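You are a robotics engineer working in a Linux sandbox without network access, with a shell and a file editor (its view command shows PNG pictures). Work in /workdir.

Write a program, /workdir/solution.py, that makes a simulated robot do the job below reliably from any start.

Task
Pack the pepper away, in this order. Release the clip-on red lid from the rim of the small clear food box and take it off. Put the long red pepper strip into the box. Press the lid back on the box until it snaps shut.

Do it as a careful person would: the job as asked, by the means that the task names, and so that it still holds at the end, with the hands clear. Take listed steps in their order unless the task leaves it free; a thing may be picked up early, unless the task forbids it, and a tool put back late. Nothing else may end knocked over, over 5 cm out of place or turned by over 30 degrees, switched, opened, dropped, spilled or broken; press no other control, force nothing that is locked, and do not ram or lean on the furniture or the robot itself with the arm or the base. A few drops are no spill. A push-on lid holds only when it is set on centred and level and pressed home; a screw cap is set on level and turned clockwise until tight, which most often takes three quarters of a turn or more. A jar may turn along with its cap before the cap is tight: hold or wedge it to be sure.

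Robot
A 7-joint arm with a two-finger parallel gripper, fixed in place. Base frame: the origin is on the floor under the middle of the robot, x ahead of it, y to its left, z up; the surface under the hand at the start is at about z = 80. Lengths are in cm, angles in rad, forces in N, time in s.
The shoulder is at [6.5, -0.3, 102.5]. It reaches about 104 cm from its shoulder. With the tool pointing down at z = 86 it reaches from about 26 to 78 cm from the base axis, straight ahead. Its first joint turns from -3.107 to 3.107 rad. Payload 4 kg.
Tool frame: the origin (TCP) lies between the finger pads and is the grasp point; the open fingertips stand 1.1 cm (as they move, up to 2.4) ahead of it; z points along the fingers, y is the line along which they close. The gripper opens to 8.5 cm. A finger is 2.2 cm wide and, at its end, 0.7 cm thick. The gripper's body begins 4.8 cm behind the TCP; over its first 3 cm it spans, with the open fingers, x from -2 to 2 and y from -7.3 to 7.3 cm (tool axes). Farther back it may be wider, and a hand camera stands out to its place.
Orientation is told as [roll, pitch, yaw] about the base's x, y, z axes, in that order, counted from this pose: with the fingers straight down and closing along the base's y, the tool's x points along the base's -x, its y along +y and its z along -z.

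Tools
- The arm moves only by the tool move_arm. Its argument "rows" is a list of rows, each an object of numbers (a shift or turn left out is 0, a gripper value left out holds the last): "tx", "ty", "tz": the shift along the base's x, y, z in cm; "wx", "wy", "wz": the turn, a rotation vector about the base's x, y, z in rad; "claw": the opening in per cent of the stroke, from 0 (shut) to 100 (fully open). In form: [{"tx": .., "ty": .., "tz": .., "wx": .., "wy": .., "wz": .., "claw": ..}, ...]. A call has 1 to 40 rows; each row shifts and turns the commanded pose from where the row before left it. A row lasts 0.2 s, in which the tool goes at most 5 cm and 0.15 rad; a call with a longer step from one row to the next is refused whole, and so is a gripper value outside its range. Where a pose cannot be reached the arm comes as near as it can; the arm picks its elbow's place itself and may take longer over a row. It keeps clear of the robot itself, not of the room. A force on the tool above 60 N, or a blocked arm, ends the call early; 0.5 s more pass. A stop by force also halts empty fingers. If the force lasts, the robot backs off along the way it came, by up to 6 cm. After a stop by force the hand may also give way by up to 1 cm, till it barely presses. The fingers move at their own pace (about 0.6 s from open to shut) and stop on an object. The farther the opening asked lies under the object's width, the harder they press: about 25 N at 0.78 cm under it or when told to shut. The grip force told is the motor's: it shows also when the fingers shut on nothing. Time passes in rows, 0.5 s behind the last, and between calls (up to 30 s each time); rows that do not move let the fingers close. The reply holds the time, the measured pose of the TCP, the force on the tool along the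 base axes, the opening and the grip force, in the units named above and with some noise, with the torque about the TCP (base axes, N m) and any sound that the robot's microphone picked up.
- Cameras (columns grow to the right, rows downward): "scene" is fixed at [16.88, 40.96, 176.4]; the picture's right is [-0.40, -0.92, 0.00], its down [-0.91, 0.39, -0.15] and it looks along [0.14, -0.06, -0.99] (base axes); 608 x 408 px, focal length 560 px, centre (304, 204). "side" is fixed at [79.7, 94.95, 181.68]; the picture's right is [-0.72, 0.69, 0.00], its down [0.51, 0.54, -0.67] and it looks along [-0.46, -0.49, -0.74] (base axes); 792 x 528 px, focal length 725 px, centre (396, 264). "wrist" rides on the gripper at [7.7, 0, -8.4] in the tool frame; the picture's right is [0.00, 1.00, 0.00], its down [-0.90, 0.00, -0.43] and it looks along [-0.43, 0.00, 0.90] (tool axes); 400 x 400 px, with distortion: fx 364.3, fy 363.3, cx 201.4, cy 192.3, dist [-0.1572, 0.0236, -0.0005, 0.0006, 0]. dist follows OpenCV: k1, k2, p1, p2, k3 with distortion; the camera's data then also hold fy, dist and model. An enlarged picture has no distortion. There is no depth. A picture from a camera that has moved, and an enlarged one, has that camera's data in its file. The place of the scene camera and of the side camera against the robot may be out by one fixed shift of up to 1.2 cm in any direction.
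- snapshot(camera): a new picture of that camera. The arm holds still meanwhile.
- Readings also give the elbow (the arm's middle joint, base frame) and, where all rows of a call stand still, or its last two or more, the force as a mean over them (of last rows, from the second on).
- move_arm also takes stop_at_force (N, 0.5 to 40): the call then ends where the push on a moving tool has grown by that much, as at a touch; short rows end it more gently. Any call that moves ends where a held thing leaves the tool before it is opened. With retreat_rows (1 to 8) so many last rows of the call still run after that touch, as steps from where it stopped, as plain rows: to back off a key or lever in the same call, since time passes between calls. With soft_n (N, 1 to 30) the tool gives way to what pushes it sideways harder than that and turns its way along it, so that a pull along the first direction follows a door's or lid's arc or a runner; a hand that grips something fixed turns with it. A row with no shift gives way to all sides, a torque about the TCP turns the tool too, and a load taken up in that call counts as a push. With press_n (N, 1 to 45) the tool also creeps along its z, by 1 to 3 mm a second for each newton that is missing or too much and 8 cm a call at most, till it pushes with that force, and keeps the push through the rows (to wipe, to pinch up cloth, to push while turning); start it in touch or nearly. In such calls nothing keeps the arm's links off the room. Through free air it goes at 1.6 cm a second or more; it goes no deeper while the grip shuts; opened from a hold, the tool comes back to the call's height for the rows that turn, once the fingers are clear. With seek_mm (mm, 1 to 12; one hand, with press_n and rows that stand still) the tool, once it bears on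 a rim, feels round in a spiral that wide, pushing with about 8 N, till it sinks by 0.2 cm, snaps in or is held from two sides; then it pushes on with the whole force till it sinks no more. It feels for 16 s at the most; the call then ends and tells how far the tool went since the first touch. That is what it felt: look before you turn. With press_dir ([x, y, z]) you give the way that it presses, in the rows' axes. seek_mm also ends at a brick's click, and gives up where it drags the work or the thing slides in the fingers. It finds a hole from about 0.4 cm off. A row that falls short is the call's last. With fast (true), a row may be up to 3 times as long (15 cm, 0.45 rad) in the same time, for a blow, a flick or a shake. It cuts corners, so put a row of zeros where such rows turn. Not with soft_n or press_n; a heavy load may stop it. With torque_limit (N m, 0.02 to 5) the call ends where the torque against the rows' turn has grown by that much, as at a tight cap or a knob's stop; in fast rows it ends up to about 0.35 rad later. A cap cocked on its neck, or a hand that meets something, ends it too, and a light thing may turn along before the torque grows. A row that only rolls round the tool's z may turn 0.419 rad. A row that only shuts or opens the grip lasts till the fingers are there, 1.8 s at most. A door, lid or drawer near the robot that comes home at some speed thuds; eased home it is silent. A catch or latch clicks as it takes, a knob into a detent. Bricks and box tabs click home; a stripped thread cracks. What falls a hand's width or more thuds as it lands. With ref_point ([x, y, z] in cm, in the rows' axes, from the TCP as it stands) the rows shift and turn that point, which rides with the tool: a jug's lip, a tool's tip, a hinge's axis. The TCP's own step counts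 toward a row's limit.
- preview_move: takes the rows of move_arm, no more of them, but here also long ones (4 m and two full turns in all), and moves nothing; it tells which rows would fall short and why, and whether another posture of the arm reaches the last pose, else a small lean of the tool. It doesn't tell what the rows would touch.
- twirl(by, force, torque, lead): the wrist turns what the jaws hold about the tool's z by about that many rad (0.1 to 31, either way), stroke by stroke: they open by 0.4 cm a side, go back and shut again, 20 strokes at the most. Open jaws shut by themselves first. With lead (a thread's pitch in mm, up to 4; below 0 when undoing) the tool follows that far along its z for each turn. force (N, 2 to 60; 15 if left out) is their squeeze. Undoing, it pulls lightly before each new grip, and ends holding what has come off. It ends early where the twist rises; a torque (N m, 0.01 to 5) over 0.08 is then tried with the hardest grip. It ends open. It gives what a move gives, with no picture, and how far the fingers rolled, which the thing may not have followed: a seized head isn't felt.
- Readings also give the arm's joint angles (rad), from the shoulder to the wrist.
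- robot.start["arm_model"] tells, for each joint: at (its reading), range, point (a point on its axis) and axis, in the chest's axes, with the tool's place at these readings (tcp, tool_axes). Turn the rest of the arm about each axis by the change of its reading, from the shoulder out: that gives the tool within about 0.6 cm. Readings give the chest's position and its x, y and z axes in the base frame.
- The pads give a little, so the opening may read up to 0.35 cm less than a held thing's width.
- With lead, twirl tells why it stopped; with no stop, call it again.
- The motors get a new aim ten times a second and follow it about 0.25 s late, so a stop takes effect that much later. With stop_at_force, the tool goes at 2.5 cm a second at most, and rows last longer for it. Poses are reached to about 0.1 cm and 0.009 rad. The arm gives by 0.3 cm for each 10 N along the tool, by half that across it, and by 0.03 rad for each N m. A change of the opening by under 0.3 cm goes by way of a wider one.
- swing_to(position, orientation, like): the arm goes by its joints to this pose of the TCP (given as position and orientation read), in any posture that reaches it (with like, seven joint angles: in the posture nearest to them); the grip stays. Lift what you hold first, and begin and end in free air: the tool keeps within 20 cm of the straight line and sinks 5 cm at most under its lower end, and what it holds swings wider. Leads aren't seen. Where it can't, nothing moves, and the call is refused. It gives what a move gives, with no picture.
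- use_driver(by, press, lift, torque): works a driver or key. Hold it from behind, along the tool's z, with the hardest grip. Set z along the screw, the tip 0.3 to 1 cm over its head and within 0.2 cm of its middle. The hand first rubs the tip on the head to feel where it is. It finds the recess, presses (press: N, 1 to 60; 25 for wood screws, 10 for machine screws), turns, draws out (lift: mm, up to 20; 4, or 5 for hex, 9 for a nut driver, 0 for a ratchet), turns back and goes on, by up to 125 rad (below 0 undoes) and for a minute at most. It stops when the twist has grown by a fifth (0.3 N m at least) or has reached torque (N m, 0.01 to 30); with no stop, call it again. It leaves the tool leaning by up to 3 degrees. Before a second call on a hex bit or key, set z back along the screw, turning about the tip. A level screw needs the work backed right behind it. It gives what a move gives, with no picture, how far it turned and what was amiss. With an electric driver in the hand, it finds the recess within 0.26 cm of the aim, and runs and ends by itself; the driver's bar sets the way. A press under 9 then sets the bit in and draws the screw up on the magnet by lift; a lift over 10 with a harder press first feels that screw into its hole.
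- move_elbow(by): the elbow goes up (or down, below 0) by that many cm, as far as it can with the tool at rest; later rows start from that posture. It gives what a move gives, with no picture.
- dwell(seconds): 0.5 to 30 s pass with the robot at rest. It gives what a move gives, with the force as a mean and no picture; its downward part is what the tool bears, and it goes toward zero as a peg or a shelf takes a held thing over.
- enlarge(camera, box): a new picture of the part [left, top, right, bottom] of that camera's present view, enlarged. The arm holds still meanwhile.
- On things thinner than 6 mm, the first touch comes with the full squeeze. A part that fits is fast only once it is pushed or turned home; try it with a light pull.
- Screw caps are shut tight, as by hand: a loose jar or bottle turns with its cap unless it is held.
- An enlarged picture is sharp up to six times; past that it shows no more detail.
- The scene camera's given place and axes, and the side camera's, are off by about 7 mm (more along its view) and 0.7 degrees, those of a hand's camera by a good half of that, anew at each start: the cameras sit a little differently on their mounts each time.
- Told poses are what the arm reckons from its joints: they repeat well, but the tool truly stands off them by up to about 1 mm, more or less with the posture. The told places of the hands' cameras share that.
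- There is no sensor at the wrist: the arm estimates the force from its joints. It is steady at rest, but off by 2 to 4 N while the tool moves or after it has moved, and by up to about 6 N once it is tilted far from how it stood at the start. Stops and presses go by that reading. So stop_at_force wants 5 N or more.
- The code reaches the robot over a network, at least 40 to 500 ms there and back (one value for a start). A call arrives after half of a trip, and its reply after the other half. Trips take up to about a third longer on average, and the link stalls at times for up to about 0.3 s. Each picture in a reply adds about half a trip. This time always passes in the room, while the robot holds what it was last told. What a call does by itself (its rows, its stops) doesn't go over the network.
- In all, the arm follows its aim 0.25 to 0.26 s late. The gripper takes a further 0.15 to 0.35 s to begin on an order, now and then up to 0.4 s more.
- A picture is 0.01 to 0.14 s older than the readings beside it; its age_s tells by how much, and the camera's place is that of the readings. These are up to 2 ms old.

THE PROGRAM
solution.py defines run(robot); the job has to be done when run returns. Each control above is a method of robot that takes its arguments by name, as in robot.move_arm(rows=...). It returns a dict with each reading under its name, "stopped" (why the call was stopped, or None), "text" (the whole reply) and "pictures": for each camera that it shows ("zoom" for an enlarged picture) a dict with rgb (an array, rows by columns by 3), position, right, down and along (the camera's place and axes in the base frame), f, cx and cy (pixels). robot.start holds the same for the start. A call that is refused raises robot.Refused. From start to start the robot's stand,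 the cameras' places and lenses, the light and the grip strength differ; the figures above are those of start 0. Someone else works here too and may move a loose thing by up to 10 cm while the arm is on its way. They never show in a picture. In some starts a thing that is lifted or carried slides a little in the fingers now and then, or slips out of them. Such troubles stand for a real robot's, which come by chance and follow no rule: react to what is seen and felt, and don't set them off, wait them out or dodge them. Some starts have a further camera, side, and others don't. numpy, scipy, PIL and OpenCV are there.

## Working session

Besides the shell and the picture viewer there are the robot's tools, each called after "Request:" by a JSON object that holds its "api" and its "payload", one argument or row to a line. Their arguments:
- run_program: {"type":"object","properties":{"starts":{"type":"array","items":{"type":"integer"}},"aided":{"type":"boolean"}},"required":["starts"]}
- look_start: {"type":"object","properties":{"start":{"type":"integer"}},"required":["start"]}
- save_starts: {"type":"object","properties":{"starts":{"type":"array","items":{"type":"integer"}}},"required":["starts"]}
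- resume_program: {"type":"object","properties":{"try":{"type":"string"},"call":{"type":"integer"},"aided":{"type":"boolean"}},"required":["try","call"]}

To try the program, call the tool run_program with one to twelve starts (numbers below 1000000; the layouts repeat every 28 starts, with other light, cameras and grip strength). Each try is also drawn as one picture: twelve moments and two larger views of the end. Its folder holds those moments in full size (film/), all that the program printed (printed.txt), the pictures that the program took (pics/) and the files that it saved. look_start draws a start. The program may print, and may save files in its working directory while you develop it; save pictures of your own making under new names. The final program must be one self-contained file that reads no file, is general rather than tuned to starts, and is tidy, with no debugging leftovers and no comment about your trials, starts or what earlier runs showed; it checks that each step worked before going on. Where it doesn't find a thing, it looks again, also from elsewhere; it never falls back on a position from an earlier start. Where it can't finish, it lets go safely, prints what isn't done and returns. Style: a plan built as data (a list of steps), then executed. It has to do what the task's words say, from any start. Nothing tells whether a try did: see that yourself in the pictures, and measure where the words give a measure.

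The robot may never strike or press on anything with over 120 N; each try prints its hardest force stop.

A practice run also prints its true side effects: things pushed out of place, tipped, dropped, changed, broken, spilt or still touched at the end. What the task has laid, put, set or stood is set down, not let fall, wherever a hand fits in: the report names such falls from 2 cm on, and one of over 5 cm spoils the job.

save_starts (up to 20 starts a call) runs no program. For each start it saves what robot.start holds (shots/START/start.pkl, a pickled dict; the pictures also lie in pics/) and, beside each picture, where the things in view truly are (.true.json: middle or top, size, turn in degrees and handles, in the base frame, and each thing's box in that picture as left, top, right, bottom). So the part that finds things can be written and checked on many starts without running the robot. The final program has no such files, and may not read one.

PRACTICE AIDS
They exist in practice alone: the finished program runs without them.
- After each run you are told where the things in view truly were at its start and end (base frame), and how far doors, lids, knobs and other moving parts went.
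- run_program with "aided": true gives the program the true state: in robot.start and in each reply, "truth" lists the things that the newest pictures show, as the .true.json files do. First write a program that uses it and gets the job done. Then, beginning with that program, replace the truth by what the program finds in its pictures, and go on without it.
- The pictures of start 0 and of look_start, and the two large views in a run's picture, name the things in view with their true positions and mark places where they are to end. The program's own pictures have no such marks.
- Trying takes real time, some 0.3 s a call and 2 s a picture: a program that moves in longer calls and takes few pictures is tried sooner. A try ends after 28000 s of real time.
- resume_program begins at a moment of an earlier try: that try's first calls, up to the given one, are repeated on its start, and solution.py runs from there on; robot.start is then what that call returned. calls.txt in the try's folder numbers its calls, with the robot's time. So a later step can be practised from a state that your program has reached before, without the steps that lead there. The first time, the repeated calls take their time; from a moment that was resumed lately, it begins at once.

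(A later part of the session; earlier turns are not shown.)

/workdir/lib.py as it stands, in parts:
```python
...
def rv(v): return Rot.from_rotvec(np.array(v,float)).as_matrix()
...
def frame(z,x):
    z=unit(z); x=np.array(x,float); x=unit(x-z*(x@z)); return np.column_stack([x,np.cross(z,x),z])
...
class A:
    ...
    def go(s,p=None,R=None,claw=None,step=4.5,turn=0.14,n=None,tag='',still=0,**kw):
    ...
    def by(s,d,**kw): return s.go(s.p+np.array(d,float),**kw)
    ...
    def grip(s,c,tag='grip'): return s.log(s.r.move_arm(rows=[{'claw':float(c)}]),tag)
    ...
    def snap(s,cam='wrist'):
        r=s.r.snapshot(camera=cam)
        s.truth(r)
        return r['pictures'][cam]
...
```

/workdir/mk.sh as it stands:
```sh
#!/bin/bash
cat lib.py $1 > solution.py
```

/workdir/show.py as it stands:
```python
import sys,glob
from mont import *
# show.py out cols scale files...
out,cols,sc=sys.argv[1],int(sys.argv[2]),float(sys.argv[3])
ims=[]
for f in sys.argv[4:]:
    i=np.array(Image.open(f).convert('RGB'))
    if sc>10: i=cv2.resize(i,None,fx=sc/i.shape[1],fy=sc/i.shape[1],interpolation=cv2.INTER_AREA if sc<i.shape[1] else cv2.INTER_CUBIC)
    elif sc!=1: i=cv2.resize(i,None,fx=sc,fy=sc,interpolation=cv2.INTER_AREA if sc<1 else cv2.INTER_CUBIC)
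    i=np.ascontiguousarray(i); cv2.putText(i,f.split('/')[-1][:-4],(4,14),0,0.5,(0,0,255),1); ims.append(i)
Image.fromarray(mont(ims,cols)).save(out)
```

View /workdir/v/a.png

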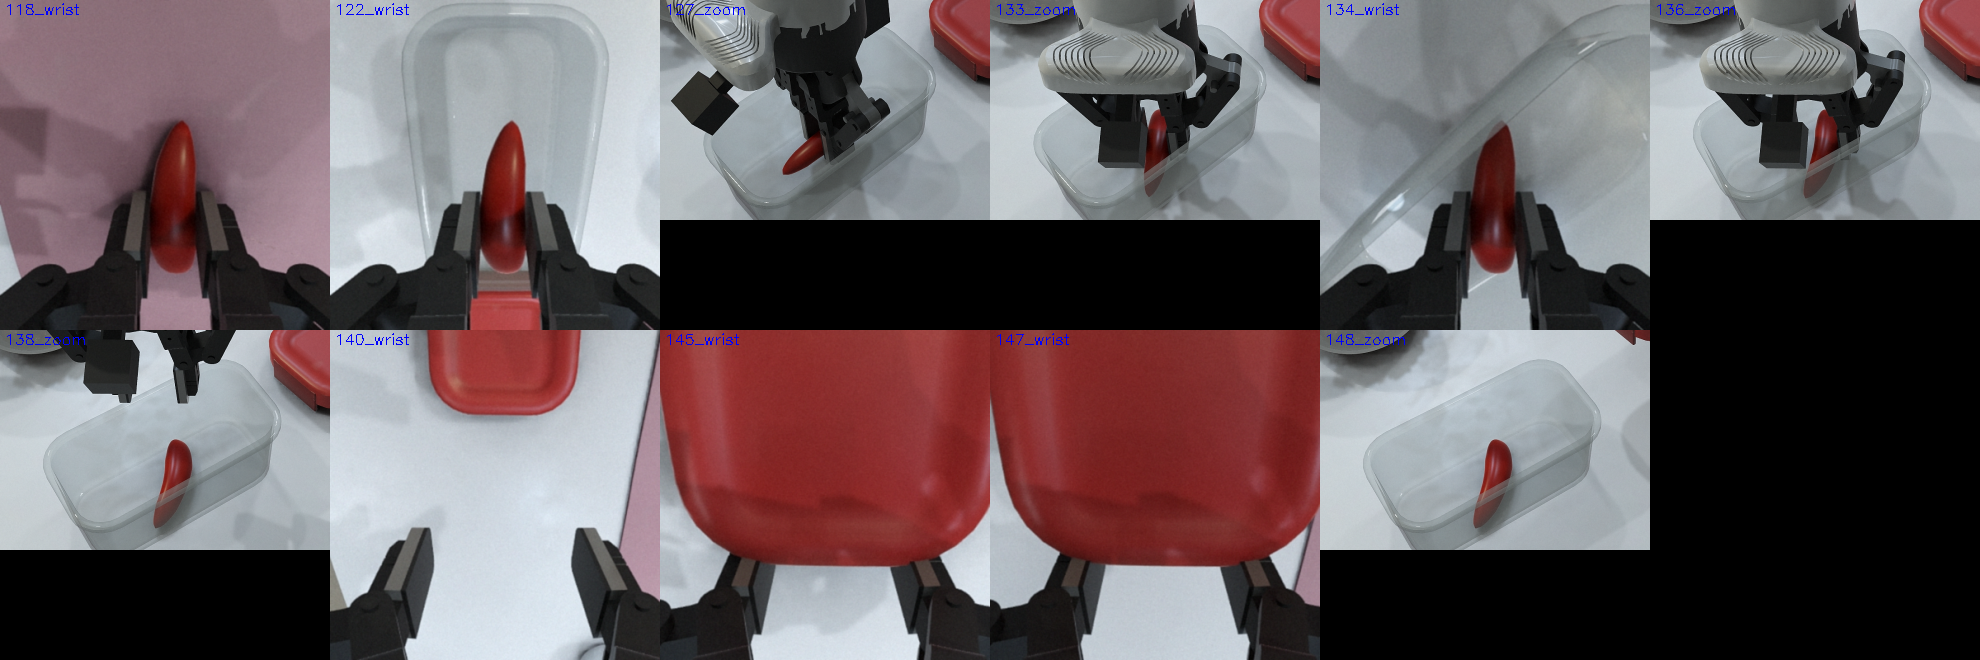

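```bash
cd /workdir; tail -1 runs/019_start3/calls.txt; cat > e13.py <<'E'
def run(robot):
    a=A(robot)
    R=frame([0,0,-1],[0,1,0])
    RL=rv([0.3,0,0])@R
    tip=np.array([63.1,0.7,80.4+0.5])
    a.go(tip-RL[:,2]*2.38+[0,0,5],RL,claw=50)
    a.go(tip-RL[:,2]*2.38,RL,step=1)
    for c in (31,27,23,19):
        r=a.grip(c)
        if r['gripper_force']>8: break
    a.snap()
    a.by([0,0,3],step=1)
    a.go([63.1,0.8,92],R,step=2); a.snap(); print(a.T['pepper strip'])
    a.go([43.9,27.6,92],R,step=3); a.snap()
    a.go([43.9,27.6,86],R,step=1.5)
    a.go([43.9,27.6,84.25],R,step=0.25,stop_at_force=5); a.snap(); print(a.T['pepper strip'])
    a.grip(36); a.snap(); print(a.T['pepper strip'])
    a.by([0,0,10],step=1.5); a.snap()
    a.go([44,-5,95],R,claw=68); a.snap()
    L=a.T['lid']['centre']
    a.go([L[0],L[1]-10.5,82.4],R,step=2)
    a.go([L[0],L[1]-9.15,82.3],R,step=0.3)
    a.grip(0)
    a.by([0,0,8],step=1.5); a.snap()
E
./mk.sh e13.py
```

```text
120 138.4 s enlarge
```

Request:
{"api": "resume_program", "payload": {
  "try": "018_start3",
  "call": 90,
  "aided": true
}}

```text
start 3: the program ran to its end; ended at 132 s after 25 calls; force stops 0; side effects: food box/cap is still touched; picture: runs/020_start3/film.png
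truly, at the start (base frame, cm): food box middle [44.0, 27.0, 83.0], turned -90.0 degrees; pepper strip middle [63.1, 1.0, 81.2], turned -90.0 degrees; kitchen timer dial middle [57.5, -32.5, 84.8], turned to 0.0 degrees (shut 0.0, open 355.0); carrot piece middle [63.0, -11.0, 81.8], turned -90.0 degrees; kitchen timer middle [57.5, -32.5, 81.7], turned -80.0 degrees; chopping board middle [68.0, -4.9, 80.2], turned -90.0 degrees
truly, at the end (base frame, cm): food box middle [43.9, 27.6, 83.0], turned -90.0 degrees; pepper strip middle [43.5, 27.8, 81.2], turned -90.0 degrees; lid middle [43.9, 6.6, 89.8], turned -90.0 degrees; carrot piece middle [63.0, -11.0, 81.8], turned -90.0 degrees; utensil drawer middle [46.3, 11.6, 70.2], slid to 0.0 (shut 0.0, open 33.0); chopping board middle [68.0, -4.9, 80.2], turned -90.0 degrees; kitchen timer dial middle [57.5, -32.5, 84.8], turned to 0.0 degrees (shut 0.0, open 355.0); kitchen timer middle [57.5, -32.5, 81.7], turned -80.0 degrees; minced chicken middle [63.4, 25.2, 82.0]; mince cup middle [65.7, 23.4, 83.8], turned -72.0 degrees; linen drawer middle [46.3, -34.3, 70.2], slid to 0.0 (shut 0.0, open 33.0); chicken morsel middle [66.7, 28.2, 82.1]; salt shaker middle [77.0, -29.5, 84.4], turned -90.0 degrees; starch cup middle [78.8, 23.6, 83.8], turned -99.0 degrees
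truly, parts that move: kitchen timer dial turns from 0 (shut) to 355 (open) degrees: 0 at the start, 0 to 0 on the way, 0 at the end; utensil drawer slides from 0 (shut) to 330 (open) mm: 0 at the start, 0 to 0 on the way, 0 at the end; stove knob turns from 0 (shut) to 170 (open) degrees: 0 at the start, 0 to 0 on the way, 0 at the end; gas can lever slides from 0 (shut) to 24 (open) mm: 0 at the start, 0 to 0 on the way, 0 at the end; gas can cover turns from 0 (shut) to 108 (open) degrees: -0 at the start, -0 to -0 on the way, -0 at the end; linen drawer slides from 0 (shut) to 330 (open) mm: 0 at the start, 0 to 0 on the way, 0 at the end
.09] w 2.38 14.3  mean force: [-0.4, -1.14, -0.43]
       food box [43.9, 27.6, 83.0] y-90.0 t0  | lid [44.0, 6.6, 81.8] y-90.0 t0 
 t=111.2 p [63.12, -0.0, 86.2] o [-0.002, 0.304, -1.571] F [-1.0, 1.5, -0.4] T [-0.05, -0.16, 0.01] w 2.38 14.1 
 t=112.4 p [63.16, 0.75, 92.04] o [-0.002, 0.006, -1.569] F [-0.4, 0.0, -1.2] T [0.08, 0.0, 0.11] w 2.38 14.4 
       food box [43.9, 27.6, 83.0] y-90.0 t0  | lid [44.0, 6.6, 81.8] y-90.0 t0 
{'name': 'pepper strip', 'centre': [63.1, 1.1, 89.8], 'size': [7.4, 2.5, 1.6], 'yaw': -90.0, 'tilt': 17, 'foot_top_z': [87.9, 91.7]}
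 t=115.3 p [43.91, 27.61, 92.0] o [0.002, -0.002, -1.571] F [-0.9, -0.9, -1.9] T [0.26, -0.39, 0.08] w 2.38 14.6 
       food box [43.9, 27.6, 83.0] y-90.0 t0  | lid [44.0, 6.6, 81.8] y-90.0 t0 
 t=116.9 p [43.89, 27.59, 85.99] o [0.0, 0.0, -1.571] F [-1.3, -0.3, 0.9] T [0.31, -0.31, 0.11] w 2.38 15.0 
 t=118.9 p [43.92, 27.61, 84.28] o [0.0, 0.002, -1.571] F [0.1, -0.9, 1.5] T [0.27, 0.1, 0.25] w 2.31 14.9 
       food box [43.9, 27.6, 83.0] y-90.0 t0  | lid [44.0, 6.6, 81.8] y-90.0 t0 
{'name': 'pepper strip', 'centre': [43.9, 27.9, 82.1], 'size': [7.4, 2.5, 1.6], 'yaw': -91.0, 'tilt': 16, 'foot_top_z': [80.3, 83.9]}
grip t=120.4 p [43.92, 27.61, 84.26] o [0.0, 0.002, -1.571] F [0.3, -0.6, 1.1] T [0.27, 0.13, 0.26] w 3.04 0.0  mean force: [0.29, -0.58, 1.23]
       food box [43.9, 27.6, 83.0] y-90.0 t0  | lid [44.0, 6.6, 81.8] y-90.0 t0 
{'name': 'pepper strip', 'centre': [43.5, 27.8, 81.2], 'size': [7.4, 2.5, 1.6], 'yaw': -90.0, 'tilt': 27, 'foot_top_z': [79.7, 82.6]}
 t=122.5 p [43.86, 27.62, 94.3] o [0.002, 0.002, -1.571] F [1.4, -0.2, -0.1] T [0.22, 0.26, -0.13] w 3.04 0.1 
       food box [43.9, 27.6, 83.0] y-90.0 t0  | lid [44.0, 6.6, 81.8] y-90.0 t0 
 t=124.9 p [43.86, -5.03, 94.98] o [0.002, 0.004, -1.571] F [-1.1, -1.6, 1.1] T [0.32, -0.08, 0.0] w 5.84 0.1 
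       food box [43.9, 27.6, 83.0] y-90.0 t0  | lid [44.0, 6.6, 81.8] y-90.0 t0 
 t=127.0 p [43.93, -3.86, 82.33] o [0.0, 0.0, -1.571] F [-1.1, -0.9, 0.8] T [0.35, -0.26, -0.01] w 5.84 0.1 
 t=128.6 p [43.98, -2.53, 82.27] o [0.002, 0.0, -1.571] F [-0.9, 0.2, -0.4] T [0.0, -0.28, -0.09] w 5.84 0.1 
grip t=130.3 p [44.01, -2.54, 82.29] o [0.002, 0.0, -1.571] F [-0.7, 0.0, -0.5] T [-0.01, -0.24, -0.1] w 5.02 40.5  mean force: [-0.58, 0.09, -0.47]
 t=132.2 p [43.96, -2.55, 90.29] o [0.002, 0.0, -1.571] F [-1.3, 1.0, 0.3] T [-0.19, -0.02, 0.05] w 5.02 40.4 
       food box [43.9, 27.6, 83.0] y-90.0 t0  | lid [43.9, 6.6, 89.8] y-90.0 t0
```

```bash
cd /workdir; d=$(ls -d runs/* | tail -1); cut -c1-170 $d/printed.txt | head -12; tail -1 $d/calls.txt
```

```text
 t=104.6 p [63.12, -0.03, 88.13] o [0.005, 0.302, -1.569] F [0.6, -1.4, 0.8] T [0.32, 0.05, 0.24] w 4.29 0.1 
 t=106.2 p [63.08, 0.01, 83.2] o [-0.002, 0.304, -1.573] F [-0.1, -1.1, -0.3] T [0.23, -0.12, 0.17] w 4.29 0.1 
grip t=107.4 p [63.08, 0.01, 83.19] o [-0.002, 0.304, -1.573] F [-0.3, -1.5, -0.8] T [0.33, -0.11, 0.1] w 2.67 0.0  mean force: [-0.2, -1.56, -0.69]
grip t=108.7 p [63.07, 0.01, 83.2] o [-0.002, 0.304, -1.573] F [-0.6, -1.3, -0.9] T [0.31, -0.13, 0.1] w 2.41 3.4  mean force: [-0.5, -1.31, -0.76]
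grip t=109.9 p [63.07, 0.01, 83.21] o [-0.002, 0.304, -1.573] F [-0.3, -0.9, -0.1] T [0.23, -0.1, 0.09] w 2.38 14.3  mean force: [-0.4, -1.14, -0.43]
       food box [43.9, 27.6, 83.0] y-90.0 t0  | lid [44.0, 6.6, 81.8] y-90.0 t0 
 t=111.2 p [63.12, -0.0, 86.2] o [-0.002, 0.304, -1.571] F [-1.0, 1.5, -0.4] T [-0.05, -0.16, 0.01] w 2.38 14.1 
 t=112.4 p [63.16, 0.75, 92.04] o [-0.002, 0.006, -1.569] F [-0.4, 0.0, -1.2] T [0.08, 0.0, 0.11] w 2.38 14.4 
       food box [43.9, 27.6, 83.0] y-90.0 t0  | lid [44.0, 6.6, 81.8] y-90.0 t0 
{'name': 'pepper strip', 'centre': [63.1, 1.1, 89.8], 'size': [7.4, 2.5, 1.6], 'yaw': -90.0, 'tilt': 17, 'foot_top_z': [87.9, 91.7]}
 t=115.3 p [43.91, 27.61, 92.0] o [0.002, -0.002, -1.571] F [-0.9, -0.9, -1.9] T [0.26, -0.39, 0.08] w 2.38 14.6 
       food box [43.9, 27.6, 83.0] y-90.0 t0  | lid [44.0, 6.6, 81.8] y-90.0 t0 
115 132.2 s snapshot
```

```bash
cd /workdir && ls && cat lib.py && cat e13.py && cat mk.sh last.sh && ls runs
```

```text
e1.py
e10.py
e11.py
e12.py
e13.py
e2.py
e3.py
e4.py
e5.py
e6.py
e7.py
e8.py
e9.py
last.sh
lib.py
mk.sh
mont.py
pics
runs
shots
show.py
solution.py
start0
summ.py
tri.py
v
import numpy as np, cv2, math
from scipy.spatial.transform import Rotation as Rot
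R0=np.diag([-1.,1.,-1.])
def Rof(o): return Rot.from_euler('xyz',o).as_matrix()@R0
def ori(R): return Rot.from_matrix(R@R0).as_euler('xyz')
def rv(v): return Rot.from_rotvec(np.array(v,float)).as_matrix()
def unit(v): v=np.array(v,float); return v/np.linalg.norm(v)
def frame(z,x):
    z=unit(z); x=np.array(x,float); x=unit(x-z*(x@z)); return np.column_stack([x,np.cross(z,x),z])
def proj(c,p):
    d=np.array(p,float)-c['position']; z=d@c['along']
    x,y=(d@c['right'])/z,(d@c['down'])/z
    if c.get('dist') is not None:
        k1,k2,p1,p2,k3=c['dist']; r=x*x+y*y; g=1+k1*r+k2*r*r+k3*r**3
        x,y=x*g+2*p1*x*y+p2*(r+2*x*x),y*g+p1*(r+2*y*y)+2*p2*x*y
    return np.stack([c['cx']+c['f']*x, c['cy']+c.get('fy',c['f'])*y],-1)
class A:
    def __init__(s,robot):
        s.r=robot; s.last=robot.start; s.sync()
    def sync(s):
        s.p=np.array(s.last['position'],float); s.R=Rof(s.last['orientation'])
    def log(s,r,tag=''):
        s.last=r
        print(tag,'t=%.1f'%r['clock'],'p',r['position'],'o',r['orientation'],'F',r['force'],'T',r['ft_torque'],'w',r['grip_width'],r['gripper_force'],'STOP' if r['stopped'] else '', *[l[:110] for l in r['text'].split('\n') if l.split(':')[0] not in ('clock','position','orientation','force','ft_torque','grip_width','gripper_force','joint angles','elbow','chest position','chest axes',"joints allow a turn about the tool's z of")])
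        return r
    def rows(s,p,R,step=4.5,turn=0.14,n=None):
        d=np.array(p,float)-s.p; w=Rot.from_matrix(R@s.R.T).as_rotvec()
        n=n or max(1,math.ceil(np.linalg.norm(d)/step),math.ceil(np.linalg.norm(w)/turn))
        return [dict(zip(('tx','ty','tz','wx','wy','wz'),map(float,np.r_[d,w]/n))) for _ in range(n)]
    def go(s,p=None,R=None,claw=None,step=4.5,turn=0.14,n=None,tag='',still=0,**kw):
        p=s.p if p is None else np.array(p,float); R=s.R if R is None else R
        rows=s.rows(p,R,step,turn,n)+[{'tx':0.}]*still
        if claw is not None: rows[0]=dict(rows[0],claw=float(claw))
        for i in range(0,len(rows),40):
            r=s.log(s.r.move_arm(rows=rows[i:i+40],**kw),tag)
            if r['stopped']: s.sync(); return r
        s.p,s.R=p,R
        if 'press_n' in kw or 'soft_n' in kw: s.sync()
        return r
    def by(s,d,**kw): return s.go(s.p+np.array(d,float),**kw)
    def swing(s,piv,w,turn=0.05,tag='swing',**kw):
        w=np.array(w,float); piv=np.array(piv,float); n=max(1,math.ceil(np.linalg.norm(w)/turn)); rows=[]; p=s.p
        for i in range(n):
            q=piv+rv(w/n)@(p-piv); rows.append(dict(zip(('tx','ty','tz','wx','wy','wz'),map(float,np.r_[q-p,w/n])))); p=q
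        r=s.log(s.r.move_arm(rows=rows,**kw),tag)
        if r['stopped'] or 'soft_n' in kw: s.sync()
        else: s.p,s.R=p,rv(w)@s.R
        return r
    def grip(s,c,tag='grip'): return s.log(s.r.move_arm(rows=[{'claw':float(c)}]),tag)
    def truth(s,r):
        s.T=getattr(s,'T',{})
        o=[]
        for t in r.get('truth',[]):
            s.T[t['name']]=t
            if t['name'] in('lid','food box') or any(k in t['name'] for k in('flap','clip','tab')): o.append('%s %s y%s t%s %s'%(t['name'],t['centre'],t.get('yaw'),t.get('tilt'),t.get('now','')))
        if o: print('      ',' | '.join(o))
    def snap(s,cam='wrist'):
        r=s.r.snapshot(camera=cam)
        s.truth(r)
        return r['pictures'][cam]
    def zoom(s,cam,p,half,c=None):
        s.C=getattr(s,'C',dict(s.r.start['pictures']))
        if c is None:
            if cam not in s.C: s.C[cam]=s.r.snapshot(camera=cam)['pictures'][cam]
            c=s.C[cam]
        u,v=proj(c,p); H,W=c['rgb'].shape[:2]; hv=half*H/W
        u=min(max(u,half),W-half); v=min(max(v,hv),H-hv)
        r=s.r.enlarge(camera=cam,box=[int(u-half),int(v-hv),int(u+half),int(v+hv)])
        s.truth(r)
        return r['pictures']['zoom']
def camto(pos,target):
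    """tool pose that puts wrist camera at pos, looking at target, camera side low"""
    a=unit(np.array(target,float)-pos); right=unit(np.cross([0,0,1],a)); down=np.cross(a,right)
    x=-0.43*a-0.903*down; z=0.903*a-0.43*down
    R=frame(z,x); return np.array(pos)-R@np.array([7.7,0,-8.4]),R

def tipd(w):
    a=(w/2)/5.7-0.103
    return 2.4+5.7*(math.sqrt(1-a*a)-0.995)
def run(robot):
    a=A(robot)
    R=frame([0,0,-1],[0,1,0])
    RL=rv([0.3,0,0])@R
    tip=np.array([63.1,0.7,80.4+0.5])
    a.go(tip-RL[:,2]*2.38+[0,0,5],RL,claw=50)
    a.go(tip-RL[:,2]*2.38,RL,step=1)
    for c in (31,27,23,19):
        r=a.grip(c)
        if r['gripper_force']>8: break
    a.snap()
    a.by([0,0,3],step=1)
    a.go([63.1,0.8,92],R,step=2); a.snap(); print(a.T['pepper strip'])
    a.go([43.9,27.6,92],R,step=3); a.snap()
    a.go([43.9,27.6,86],R,step=1.5)
    a.go([43.9,27.6,84.25],R,step=0.25,stop_at_force=5); a.snap(); print(a.T['pepper strip'])
    a.grip(36); a.snap(); print(a.T['pepper strip'])
    a.by([0,0,10],step=1.5); a.snap()
    a.go([44,-5,95],R,claw=68); a.snap()
    L=a.T['lid']['centre']
    a.go([L[0],L[1]-10.5,82.4],R,step=2)
    a.go([L[0],L[1]-9.15,82.3],R,step=0.3)
    a.grip(0)
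    a.by([0,0,8],step=1.5); a.snap()
#!/bin/bash
cat lib.py $1 > solution.py
#!/bin/bash
# last.sh cols width [n last pics] [dir]
d=${4:-$(ls -d runs/* | tail -1)}
python3 show.py v/a.png $1 $2 $(ls $d/pics/*.png | grep -v '/000_' | tail -n ${3:-100})

003_start3
003_start4
004_start3
005_start3
006_start3
007_start3
008_start3
009_start3
010_start3
011_start3
012_start3
013_start3
014_start3
015_start3
016_start3
017_start3
018_start3
019_start3
020_start3
```

```bash
cd /workdir && cat runs/020_start3/printed.txt | tail -40; tail -30 runs/020_start3/calls.txt | cut -c1-250; ls shots/3 shots/3/pics; cat shots/3/pics/*scene.true.json | head -80
```

```text
 t=104.6 p [63.12, -0.03, 88.13] o [0.005, 0.302, -1.569] F [0.6, -1.4, 0.8] T [0.32, 0.05, 0.24] w 4.29 0.1 
 t=106.2 p [63.08, 0.01, 83.2] o [-0.002, 0.304, -1.573] F [-0.1, -1.1, -0.3] T [0.23, -0.12, 0.17] w 4.29 0.1 
grip t=107.4 p [63.08, 0.01, 83.19] o [-0.002, 0.304, -1.573] F [-0.3, -1.5, -0.8] T [0.33, -0.11, 0.1] w 2.67 0.0  mean force: [-0.2, -1.56, -0.69]
grip t=108.7 p [63.07, 0.01, 83.2] o [-0.002, 0.304, -1.573] F [-0.6, -1.3, -0.9] T [0.31, -0.13, 0.1] w 2.41 3.4  mean force: [-0.5, -1.31, -0.76]
grip t=109.9 p [63.07, 0.01, 83.21] o [-0.002, 0.304, -1.573] F [-0.3, -0.9, -0.1] T [0.23, -0.1, 0.09] w 2.38 14.3  mean force: [-0.4, -1.14, -0.43]
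       food box [43.9, 27.6, 83.0] y-90.0 t0  | lid [44.0, 6.6, 81.8] y-90.0 t0 
 t=111.2 p [63.12, -0.0, 86.2] o [-0.002, 0.304, -1.571] F [-1.0, 1.5, -0.4] T [-0.05, -0.16, 0.01] w 2.38 14.1 
 t=112.4 p [63.16, 0.75, 92.04] o [-0.002, 0.006, -1.569] F [-0.4, 0.0, -1.2] T [0.08, 0.0, 0.11] w 2.38 14.4 
       food box [43.9, 27.6, 83.0] y-90.0 t0  | lid [44.0, 6.6, 81.8] y-90.0 t0 
{'name': 'pepper strip', 'centre': [63.1, 1.1, 89.8], 'size': [7.4, 2.5, 1.6], 'yaw': -90.0, 'tilt': 17, 'foot_top_z': [87.9, 91.7]}
 t=115.3 p [43.91, 27.61, 92.0] o [0.002, -0.002, -1.571] F [-0.9, -0.9, -1.9] T [0.26, -0.39, 0.08] w 2.38 14.6 
       food box [43.9, 27.6, 83.0] y-90.0 t0  | lid [44.0, 6.6, 81.8] y-90.0 t0 
 t=116.9 p [43.89, 27.59, 85.99] o [0.0, 0.0, -1.571] F [-1.3, -0.3, 0.9] T [0.31, -0.31, 0.11] w 2.38 15.0 
 t=118.9 p [43.92, 27.61, 84.28] o [0.0, 0.002, -1.571] F [0.1, -0.9, 1.5] T [0.27, 0.1, 0.25] w 2.31 14.9 
       food box [43.9, 27.6, 83.0] y-90.0 t0  | lid [44.0, 6.6, 81.8] y-90.0 t0 
{'name': 'pepper strip', 'centre': [43.9, 27.9, 82.1], 'size': [7.4, 2.5, 1.6], 'yaw': -91.0, 'tilt': 16, 'foot_top_z': [80.3, 83.9]}
grip t=120.4 p [43.92, 27.61, 84.26] o [0.0, 0.002, -1.571] F [0.3, -0.6, 1.1] T [0.27, 0.13, 0.26] w 3.04 0.0  mean force: [0.29, -0.58, 1.23]
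       food box [43.9, 27.6, 83.0] y-90.0 t0  | lid [44.0, 6.6, 81.8] y-90.0 t0 
{'name': 'pepper strip', 'centre': [43.5, 27.8, 81.2], 'size': [7.4, 2.5, 1.6], 'yaw': -90.0, 'tilt': 27, 'foot_top_z': [79.7, 82.6]}
 t=122.5 p [43.86, 27.62, 94.3] o [0.002, 0.002, -1.571] F [1.4, -0.2, -0.1] T [0.22, 0.26, -0.13] w 3.04 0.1 
       food box [43.9, 27.6, 83.0] y-90.0 t0  | lid [44.0, 6.6, 81.8] y-90.0 t0 
 t=124.9 p [43.86, -5.03, 94.98] o [0.002, 0.004, -1.571] F [-1.1, -1.6, 1.1] T [0.32, -0.08, 0.0] w 5.84 0.1 
       food box [43.9, 27.6, 83.0] y-90.0 t0  | lid [44.0, 6.6, 81.8] y-90.0 t0 
 t=127.0 p [43.93, -3.86, 82.33] o [0.0, 0.0, -1.571] F [-1.1, -0.9, 0.8] T [0.35, -0.26, -0.01] w 5.84 0.1 
 t=128.6 p [43.98, -2.53, 82.27] o [0.002, 0.0, -1.571] F [-0.9, 0.2, -0.4] T [0.0, -0.28, -0.09] w 5.84 0.1 
grip t=130.3 p [44.01, -2.54, 82.29] o [0.002, 0.0, -1.571] F [-0.7, 0.0, -0.5] T [-0.01, -0.24, -0.1] w 5.02 40.5  mean force: [-0.58, 0.09, -0.47]
 t=132.2 p [43.96, -2.55, 90.29] o [0.002, 0.0, -1.571] F [-1.3, 1.0, 0.3] T [-0.19, -0.02, 0.05] w 5.02 40.4 
       food box [43.9, 27.6, 83.0] y-90.0 t0  | lid [43.9, 6.6, 89.8] y-90.0 t0 
86 102.6 s enlarge
87 102.7 s snapshot
88 102.9 s enlarge
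89 103.0 s snapshot
90 103.2 s enlarge
91 104.6 s move_arm
92 106.2 s move_arm
93 107.4 s move_arm
94 108.7 s move_arm
95 109.9 s move_arm
96 110.0 s snapshot
97 111.2 s move_arm
98 112.4 s move_arm
99 112.5 s snapshot
100 115.3 s move_arm
101 115.5 s snapshot
102 116.9 s move_arm
103 118.9 s move_arm
104 119.1 s snapshot
105 120.4 s move_arm
106 120.5 s snapshot
107 122.5 s move_arm
108 122.6 s snapshot
109 124.9 s move_arm
110 125.0 s snapshot
111 127.0 s move_arm
112 128.6 s move_arm
113 130.3 s move_arm
114 132.2 s move_arm
115 132.2 s snapshot
shots/3:
pics
start.pkl

shots/3/pics:
000_scene.json
000_scene.png
000_scene.true.json
000_side.json
000_side.png
000_side.true.json
000_wrist.json
000_wrist.png
000_wrist.true.json
{"time_s": 0.0, "things": [{"name": "food box", "centre": [44.0, 27.0, 83.0], "size": [16.2, 9.0, 6.1], "yaw": -90.0, "tilt": 0, "foot_top_z": [80.0, 86.1]}, {"name": "pepper strip", "centre": [63.1, 1.0, 81.2], "size": [7.4, 2.5, 1.6], "yaw": -90.0, "tilt": 1, "foot_top_z": [80.4, 82.0], "box": [297, 355, 335, 377]}, {"name": "kitchen timer dial", "centre": [57.5, -32.5, 84.8], "moves": "turns", "axis": [0.0, 0.0, -1.0], "pivot": [57.5, -32.5, 83.9], "now": 0.0, "shut_open": [0.0, 355.0], "box": [103, 382, 143, 408]}, {"name": "carrot piece", "centre": [63.0, -11.0, 81.8], "size": [3.3, 3.3, 3.0], "yaw": -90.0, "tilt": 3, "foot_top_z": [80.2, 83.4], "box": [244, 378, 263, 398]}, {"name": "kitchen timer", "centre": [57.5, -32.5, 81.7], "size": [6.2, 6.2, 3.4], "yaw": -80.0, "tilt": 0, "foot_top_z": [80.0, 83.4], "box": [132, 382, 149, 408]}, {"name": "chopping board", "centre": [68.0, -4.9, 80.2], "size": [37.3, 25.9, 0.4], "yaw": -90.0, "tilt": 0, "foot_top_z": [80.0, 80.4], "box": [183, 309, 405, 408]}]}
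```

```bash
cd /workdir && cat > e14.py <<'EOF'
def run(robot):
    a=A(robot)
    R=frame([0,0,-1],[0,1,0])
    a.go([43.96,18.45,90.3],R,step=3); a.snap()
    a.go([43.96,18.45,87.6],R,step=1.5); a.snap()
    a.go([43.96,18.45,86.0],R,step=0.2,stop_at_force=5); a.snap()
    a.grip(72); a.snap()
    a.by([0,-1.2,0],step=0.5)
    a.by([0,0,6],step=2); a.snap()
    a.go([43.9,27.6,92],R,claw=0); a.snap()
    a.go([43.9,27.6,89.8],R,step=1)
    a.go([43.9,27.6,88],R,step=0.2,stop_at_force=5); a.snap()
    for f in (10,20,30,40):
        a.go(n=1,still=4,press_n=f); a.snap()
    a.by([0,0,5]); a.snap()
EOF
./mk.sh e14.py
```

```text
(no output)
```

Request:
{"api": "resume_program", "payload": {
  "try": "020_start3",
  "call": 115,
  "aided": true
}}

```text
start 3: the program ran to its end; ended at 154 s after 26 calls; force stops 0; side effects: none; picture: runs/021_start3/film.png
truly, at the start (base frame, cm): food box middle [44.0, 27.0, 83.0], turned -90.0 degrees; pepper strip middle [63.1, 1.0, 81.2], turned -90.0 degrees; kitchen timer dial middle [57.5, -32.5, 84.8], turned to 0.0 degrees (shut 0.0, open 355.0); carrot piece middle [63.0, -11.0, 81.8], turned -90.0 degrees; kitchen timer middle [57.5, -32.5, 81.7], turned -80.0 degrees; chopping board middle [68.0, -4.9, 80.2], turned -90.0 degrees
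truly, at the end (base frame, cm): food box middle [44.0, 27.7, 83.0], turned -90.0 degrees; pepper strip middle [43.6, 27.9, 81.2], turned -90.0 degrees; lid middle [44.4, 27.7, 86.6], turned -91.0 degrees; minced chicken middle [63.4, 25.2, 82.0]; mince cup middle [65.7, 23.4, 83.8], turned -72.0 degrees; chicken morsel middle [66.7, 28.2, 82.1]; utensil drawer middle [46.3, 11.6, 70.2], slid to 0.0 (shut 0.0, open 33.0); stove knob middle [70.3, 42.0, 84.0], turned to 0.0 degrees (shut 0.0, open 170.0); gas can lever middle [71.2, 48.7, 85.4], slid to 0.0 (shut 0.0, open 2.4); starch cup middle [78.8, 23.6, 83.8], turned -99.0 degrees; gas can cover middle [83.5, 41.0, 86.7], turned to -0.0 degrees (shut 0.0, open 108.0); chopping board middle [68.0, -4.9, 80.2], turned -90.0 degrees; ladle middle [80.2, 50.1, 97.1], turned -118.0 degrees; butane can middle [83.9, 41.8, 84.4], turned -90.0 degrees; carrot piece middle [63.0, -11.0, 81.8], turned -90.0 degrees
truly, parts that move: kitchen timer dial turns from 0 (shut) to 355 (open) degrees: 0 at the start, 0 to 0 on the way, 0 at the end; utensil drawer slides from 0 (shut) to 330 (open) mm: 0 at the start, 0 to 0 on the way, 0 at the end; stove knob turns from 0 (shut) to 170 (open) degrees: 0 at the start, 0 to 0 on the way, 0 at the end; gas can lever slides from 0 (shut) to 24 (open) mm: 0 at the start, 0 to 0 on the way, 0 at the end; gas can cover turns from 0 (shut) to 108 (open) degrees: -0 at the start, -0 to -0 on the way, -0 at the end; linen drawer slides from 0 (shut) to 330 (open) mm: 0 at the start, 0 to 0 on the way, 0 at the end
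 -1.571] F [1.0, -0.3, -0.1] T [-0.04, 0.2, 0.29] w 5.02 40.6 STOP stopped in row 4: the force on the tool changed by as much as was asked; the commanded pose now lies on the ro
       food box [43.9, 27.6, 83.0] y-90.0 t0  | lid [44.0, 27.6, 86.9] y-90.0 t0 
grip t=138.5 p [44.0, 18.49, 87.33] o [-0.005, 0.005, -1.571] F [0.5, 0.1, 0.1] T [-0.04, 0.12, 0.31] w 6.17 0.1  mean force: [0.74, -0.01, -0.23]
       food box [43.9, 27.6, 83.0] y-90.0 t0  | lid [44.1, 27.6, 86.6] y-90.0 t9 
 t=139.9 p [44.02, 17.32, 87.3] o [-0.005, 0.007, -1.573] F [0.4, -0.4, 0.0] T [0.31, 0.04, 0.01] w 6.17 0.1 
 t=141.1 p [43.97, 17.26, 93.3] o [-0.004, 0.007, -1.571] F [0.9, -0.1, 0.1] T [0.14, 0.16, -0.1] w 6.17 0.1 
       food box [43.9, 27.6, 83.0] y-90.0 t0  | lid [44.1, 27.6, 86.6] y-90.0 t9 
 t=142.4 p [43.88, 27.63, 91.95] o [0.004, -0.003, -1.573] F [0.9, -2.7, 0.4] T [0.45, 0.06, 0.09] w 0.0 29.3 
       food box [43.9, 27.6, 83.0] y-90.0 t0  | lid [44.1, 27.6, 86.6] y-90.0 t9 
 t=143.7 p [43.89, 27.66, 89.75] o [0.004, 0.0, -1.572] F [0.2, -0.4, 0.0] T [0.09, 0.15, 0.16] w 0.0 28.9 
 t=145.2 p [43.86, 27.65, 89.58] o [0.004, 0.0, -1.572] F [-1.1, -1.3, 2.5] T [0.14, -0.16, 0.17] w 0.0 29.5 STOP stopped in row 4: the force on the tool changed by as much as was asked; the commanded pose now lies on the ro
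       food box [43.9, 27.6, 83.0] y-90.0 t0  | lid [44.1, 27.6, 86.6] y-90.0 t9 
 t=146.9 p [43.91, 27.67, 89.52] o [0.005, 0.003, -1.573] F [-2.6, -1.6, 9.9] T [0.06, -0.13, 0.13] w 0.0 29.8  mean force: [-2.7, -1.66, 8.21]
       food box [43.9, 27.6, 83.0] y-90.0 t0  | lid [44.2, 27.6, 86.6] y-90.0 t9 
 t=148.6 p [43.97, 27.67, 89.46] o [0.007, 0.005, -1.573] F [-4.5, -1.8, 19.3] T [0.05, -0.07, 0.14] w 0.0 30.7  mean force: [-4.65, -1.65, 17.5]
       food box [43.9, 27.6, 83.0] y-90.0 t0  | lid [44.2, 27.7, 86.5] y-90.0 t9 
 t=150.4 p [44.05, 27.71, 89.45] o [0.012, 0.007, -1.572] F [-4.4, -4.5, 29.3] T [0.04, 0.19, 0.14] w 0.0 30.8  mean force: [-5.22, -4.34, 28.29]
       food box [43.9, 27.6, 83.0] y-90.0 t0  | lid [44.3, 27.7, 86.5] y-91.0 t9 
 t=152.1 p [44.15, 27.72, 89.41] o [0.017, 0.009, -1.575] F [-4.6, -5.3, 39.8] T [0.02, 0.2, 0.07] w 0.0 30.9  mean force: [-4.92, -5.24, 38.48]
       food box [44.0, 27.7, 83.0] y-90.0 t0  | lid [44.4, 27.7, 86.5] y-91.0 t9 
 t=153.4 p [43.89, 27.65, 92.17] o [0.006, 0.0, -1.575] F [0.4, 0.2, -0.2] T [0.01, -0.06, -0.16] w 0.0 30.1 
       food box [44.0, 27.7, 83.0] y-90.0 t0  | lid [44.4, 27.7, 86.6] y-91.0 t9
```

```bash
cd /workdir && head -12 runs/021_start3/printed.txt | cut -c1-420; ./last.sh 4 380 12
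```

```text
 t=134.5 p [43.96, 18.54, 90.21] o [-0.002, 0.002, -1.571] F [-0.2, 0.7, -1.7] T [0.16, -0.09, -0.01] w 5.02 40.6 
       food box [43.9, 27.6, 83.0] y-90.0 t0  | lid [44.0, 27.7, 89.8] y-90.0 t0 
 t=135.6 p [43.99, 18.5, 87.54] o [-0.004, 0.005, -1.573] F [-0.2, -0.3, 0.1] T [0.04, -0.1, 0.26] w 5.02 40.7 
       food box [43.9, 27.6, 83.0] y-90.0 t0  | lid [44.0, 27.6, 87.1] y-90.0 t0 
 t=137.2 p [44.0, 18.49, 87.33] o [-0.005, 0.005, -1.571] F [1.0, -0.3, -0.1] T [-0.04, 0.2, 0.29] w 5.02 40.6 STOP stopped in row 4: the force on the tool changed by as much as was asked; the commanded pose now lies on the ro
       food box [43.9, 27.6, 83.0] y-90.0 t0  | lid [44.0, 27.6, 86.9] y-90.0 t0 
grip t=138.5 p [44.0, 18.49, 87.33] o [-0.005, 0.005, -1.571] F [0.5, 0.1, 0.1] T [-0.04, 0.12, 0.31] w 6.17 0.1  mean force: [0.74, -0.01, -0.23]
       food box [43.9, 27.6, 83.0] y-90.0 t0  | lid [44.1, 27.6, 86.6] y-90.0 t9 
 t=139.9 p [44.02, 17.32, 87.3] o [-0.005, 0.007, -1.573] F [0.4, -0.4, 0.0] T [0.31, 0.04, 0.01] w 6.17 0.1 
 t=141.1 p [43.97, 17.26, 93.3] o [-0.004, 0.007, -1.571] F [0.9, -0.1, 0.1] T [0.14, 0.16, -0.1] w 6.17 0.1 
       food box [43.9, 27.6, 83.0] y-90.0 t0  | lid [44.1, 27.6, 86.6] y-90.0 t9 
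 t=142.4 p [43.88, 27.63, 91.95] o [0.004, -0.003, -1.573] F [0.9, -2.7, 0.4] T [0.45, 0.06, 0.09] w 0.0 29.3 
```

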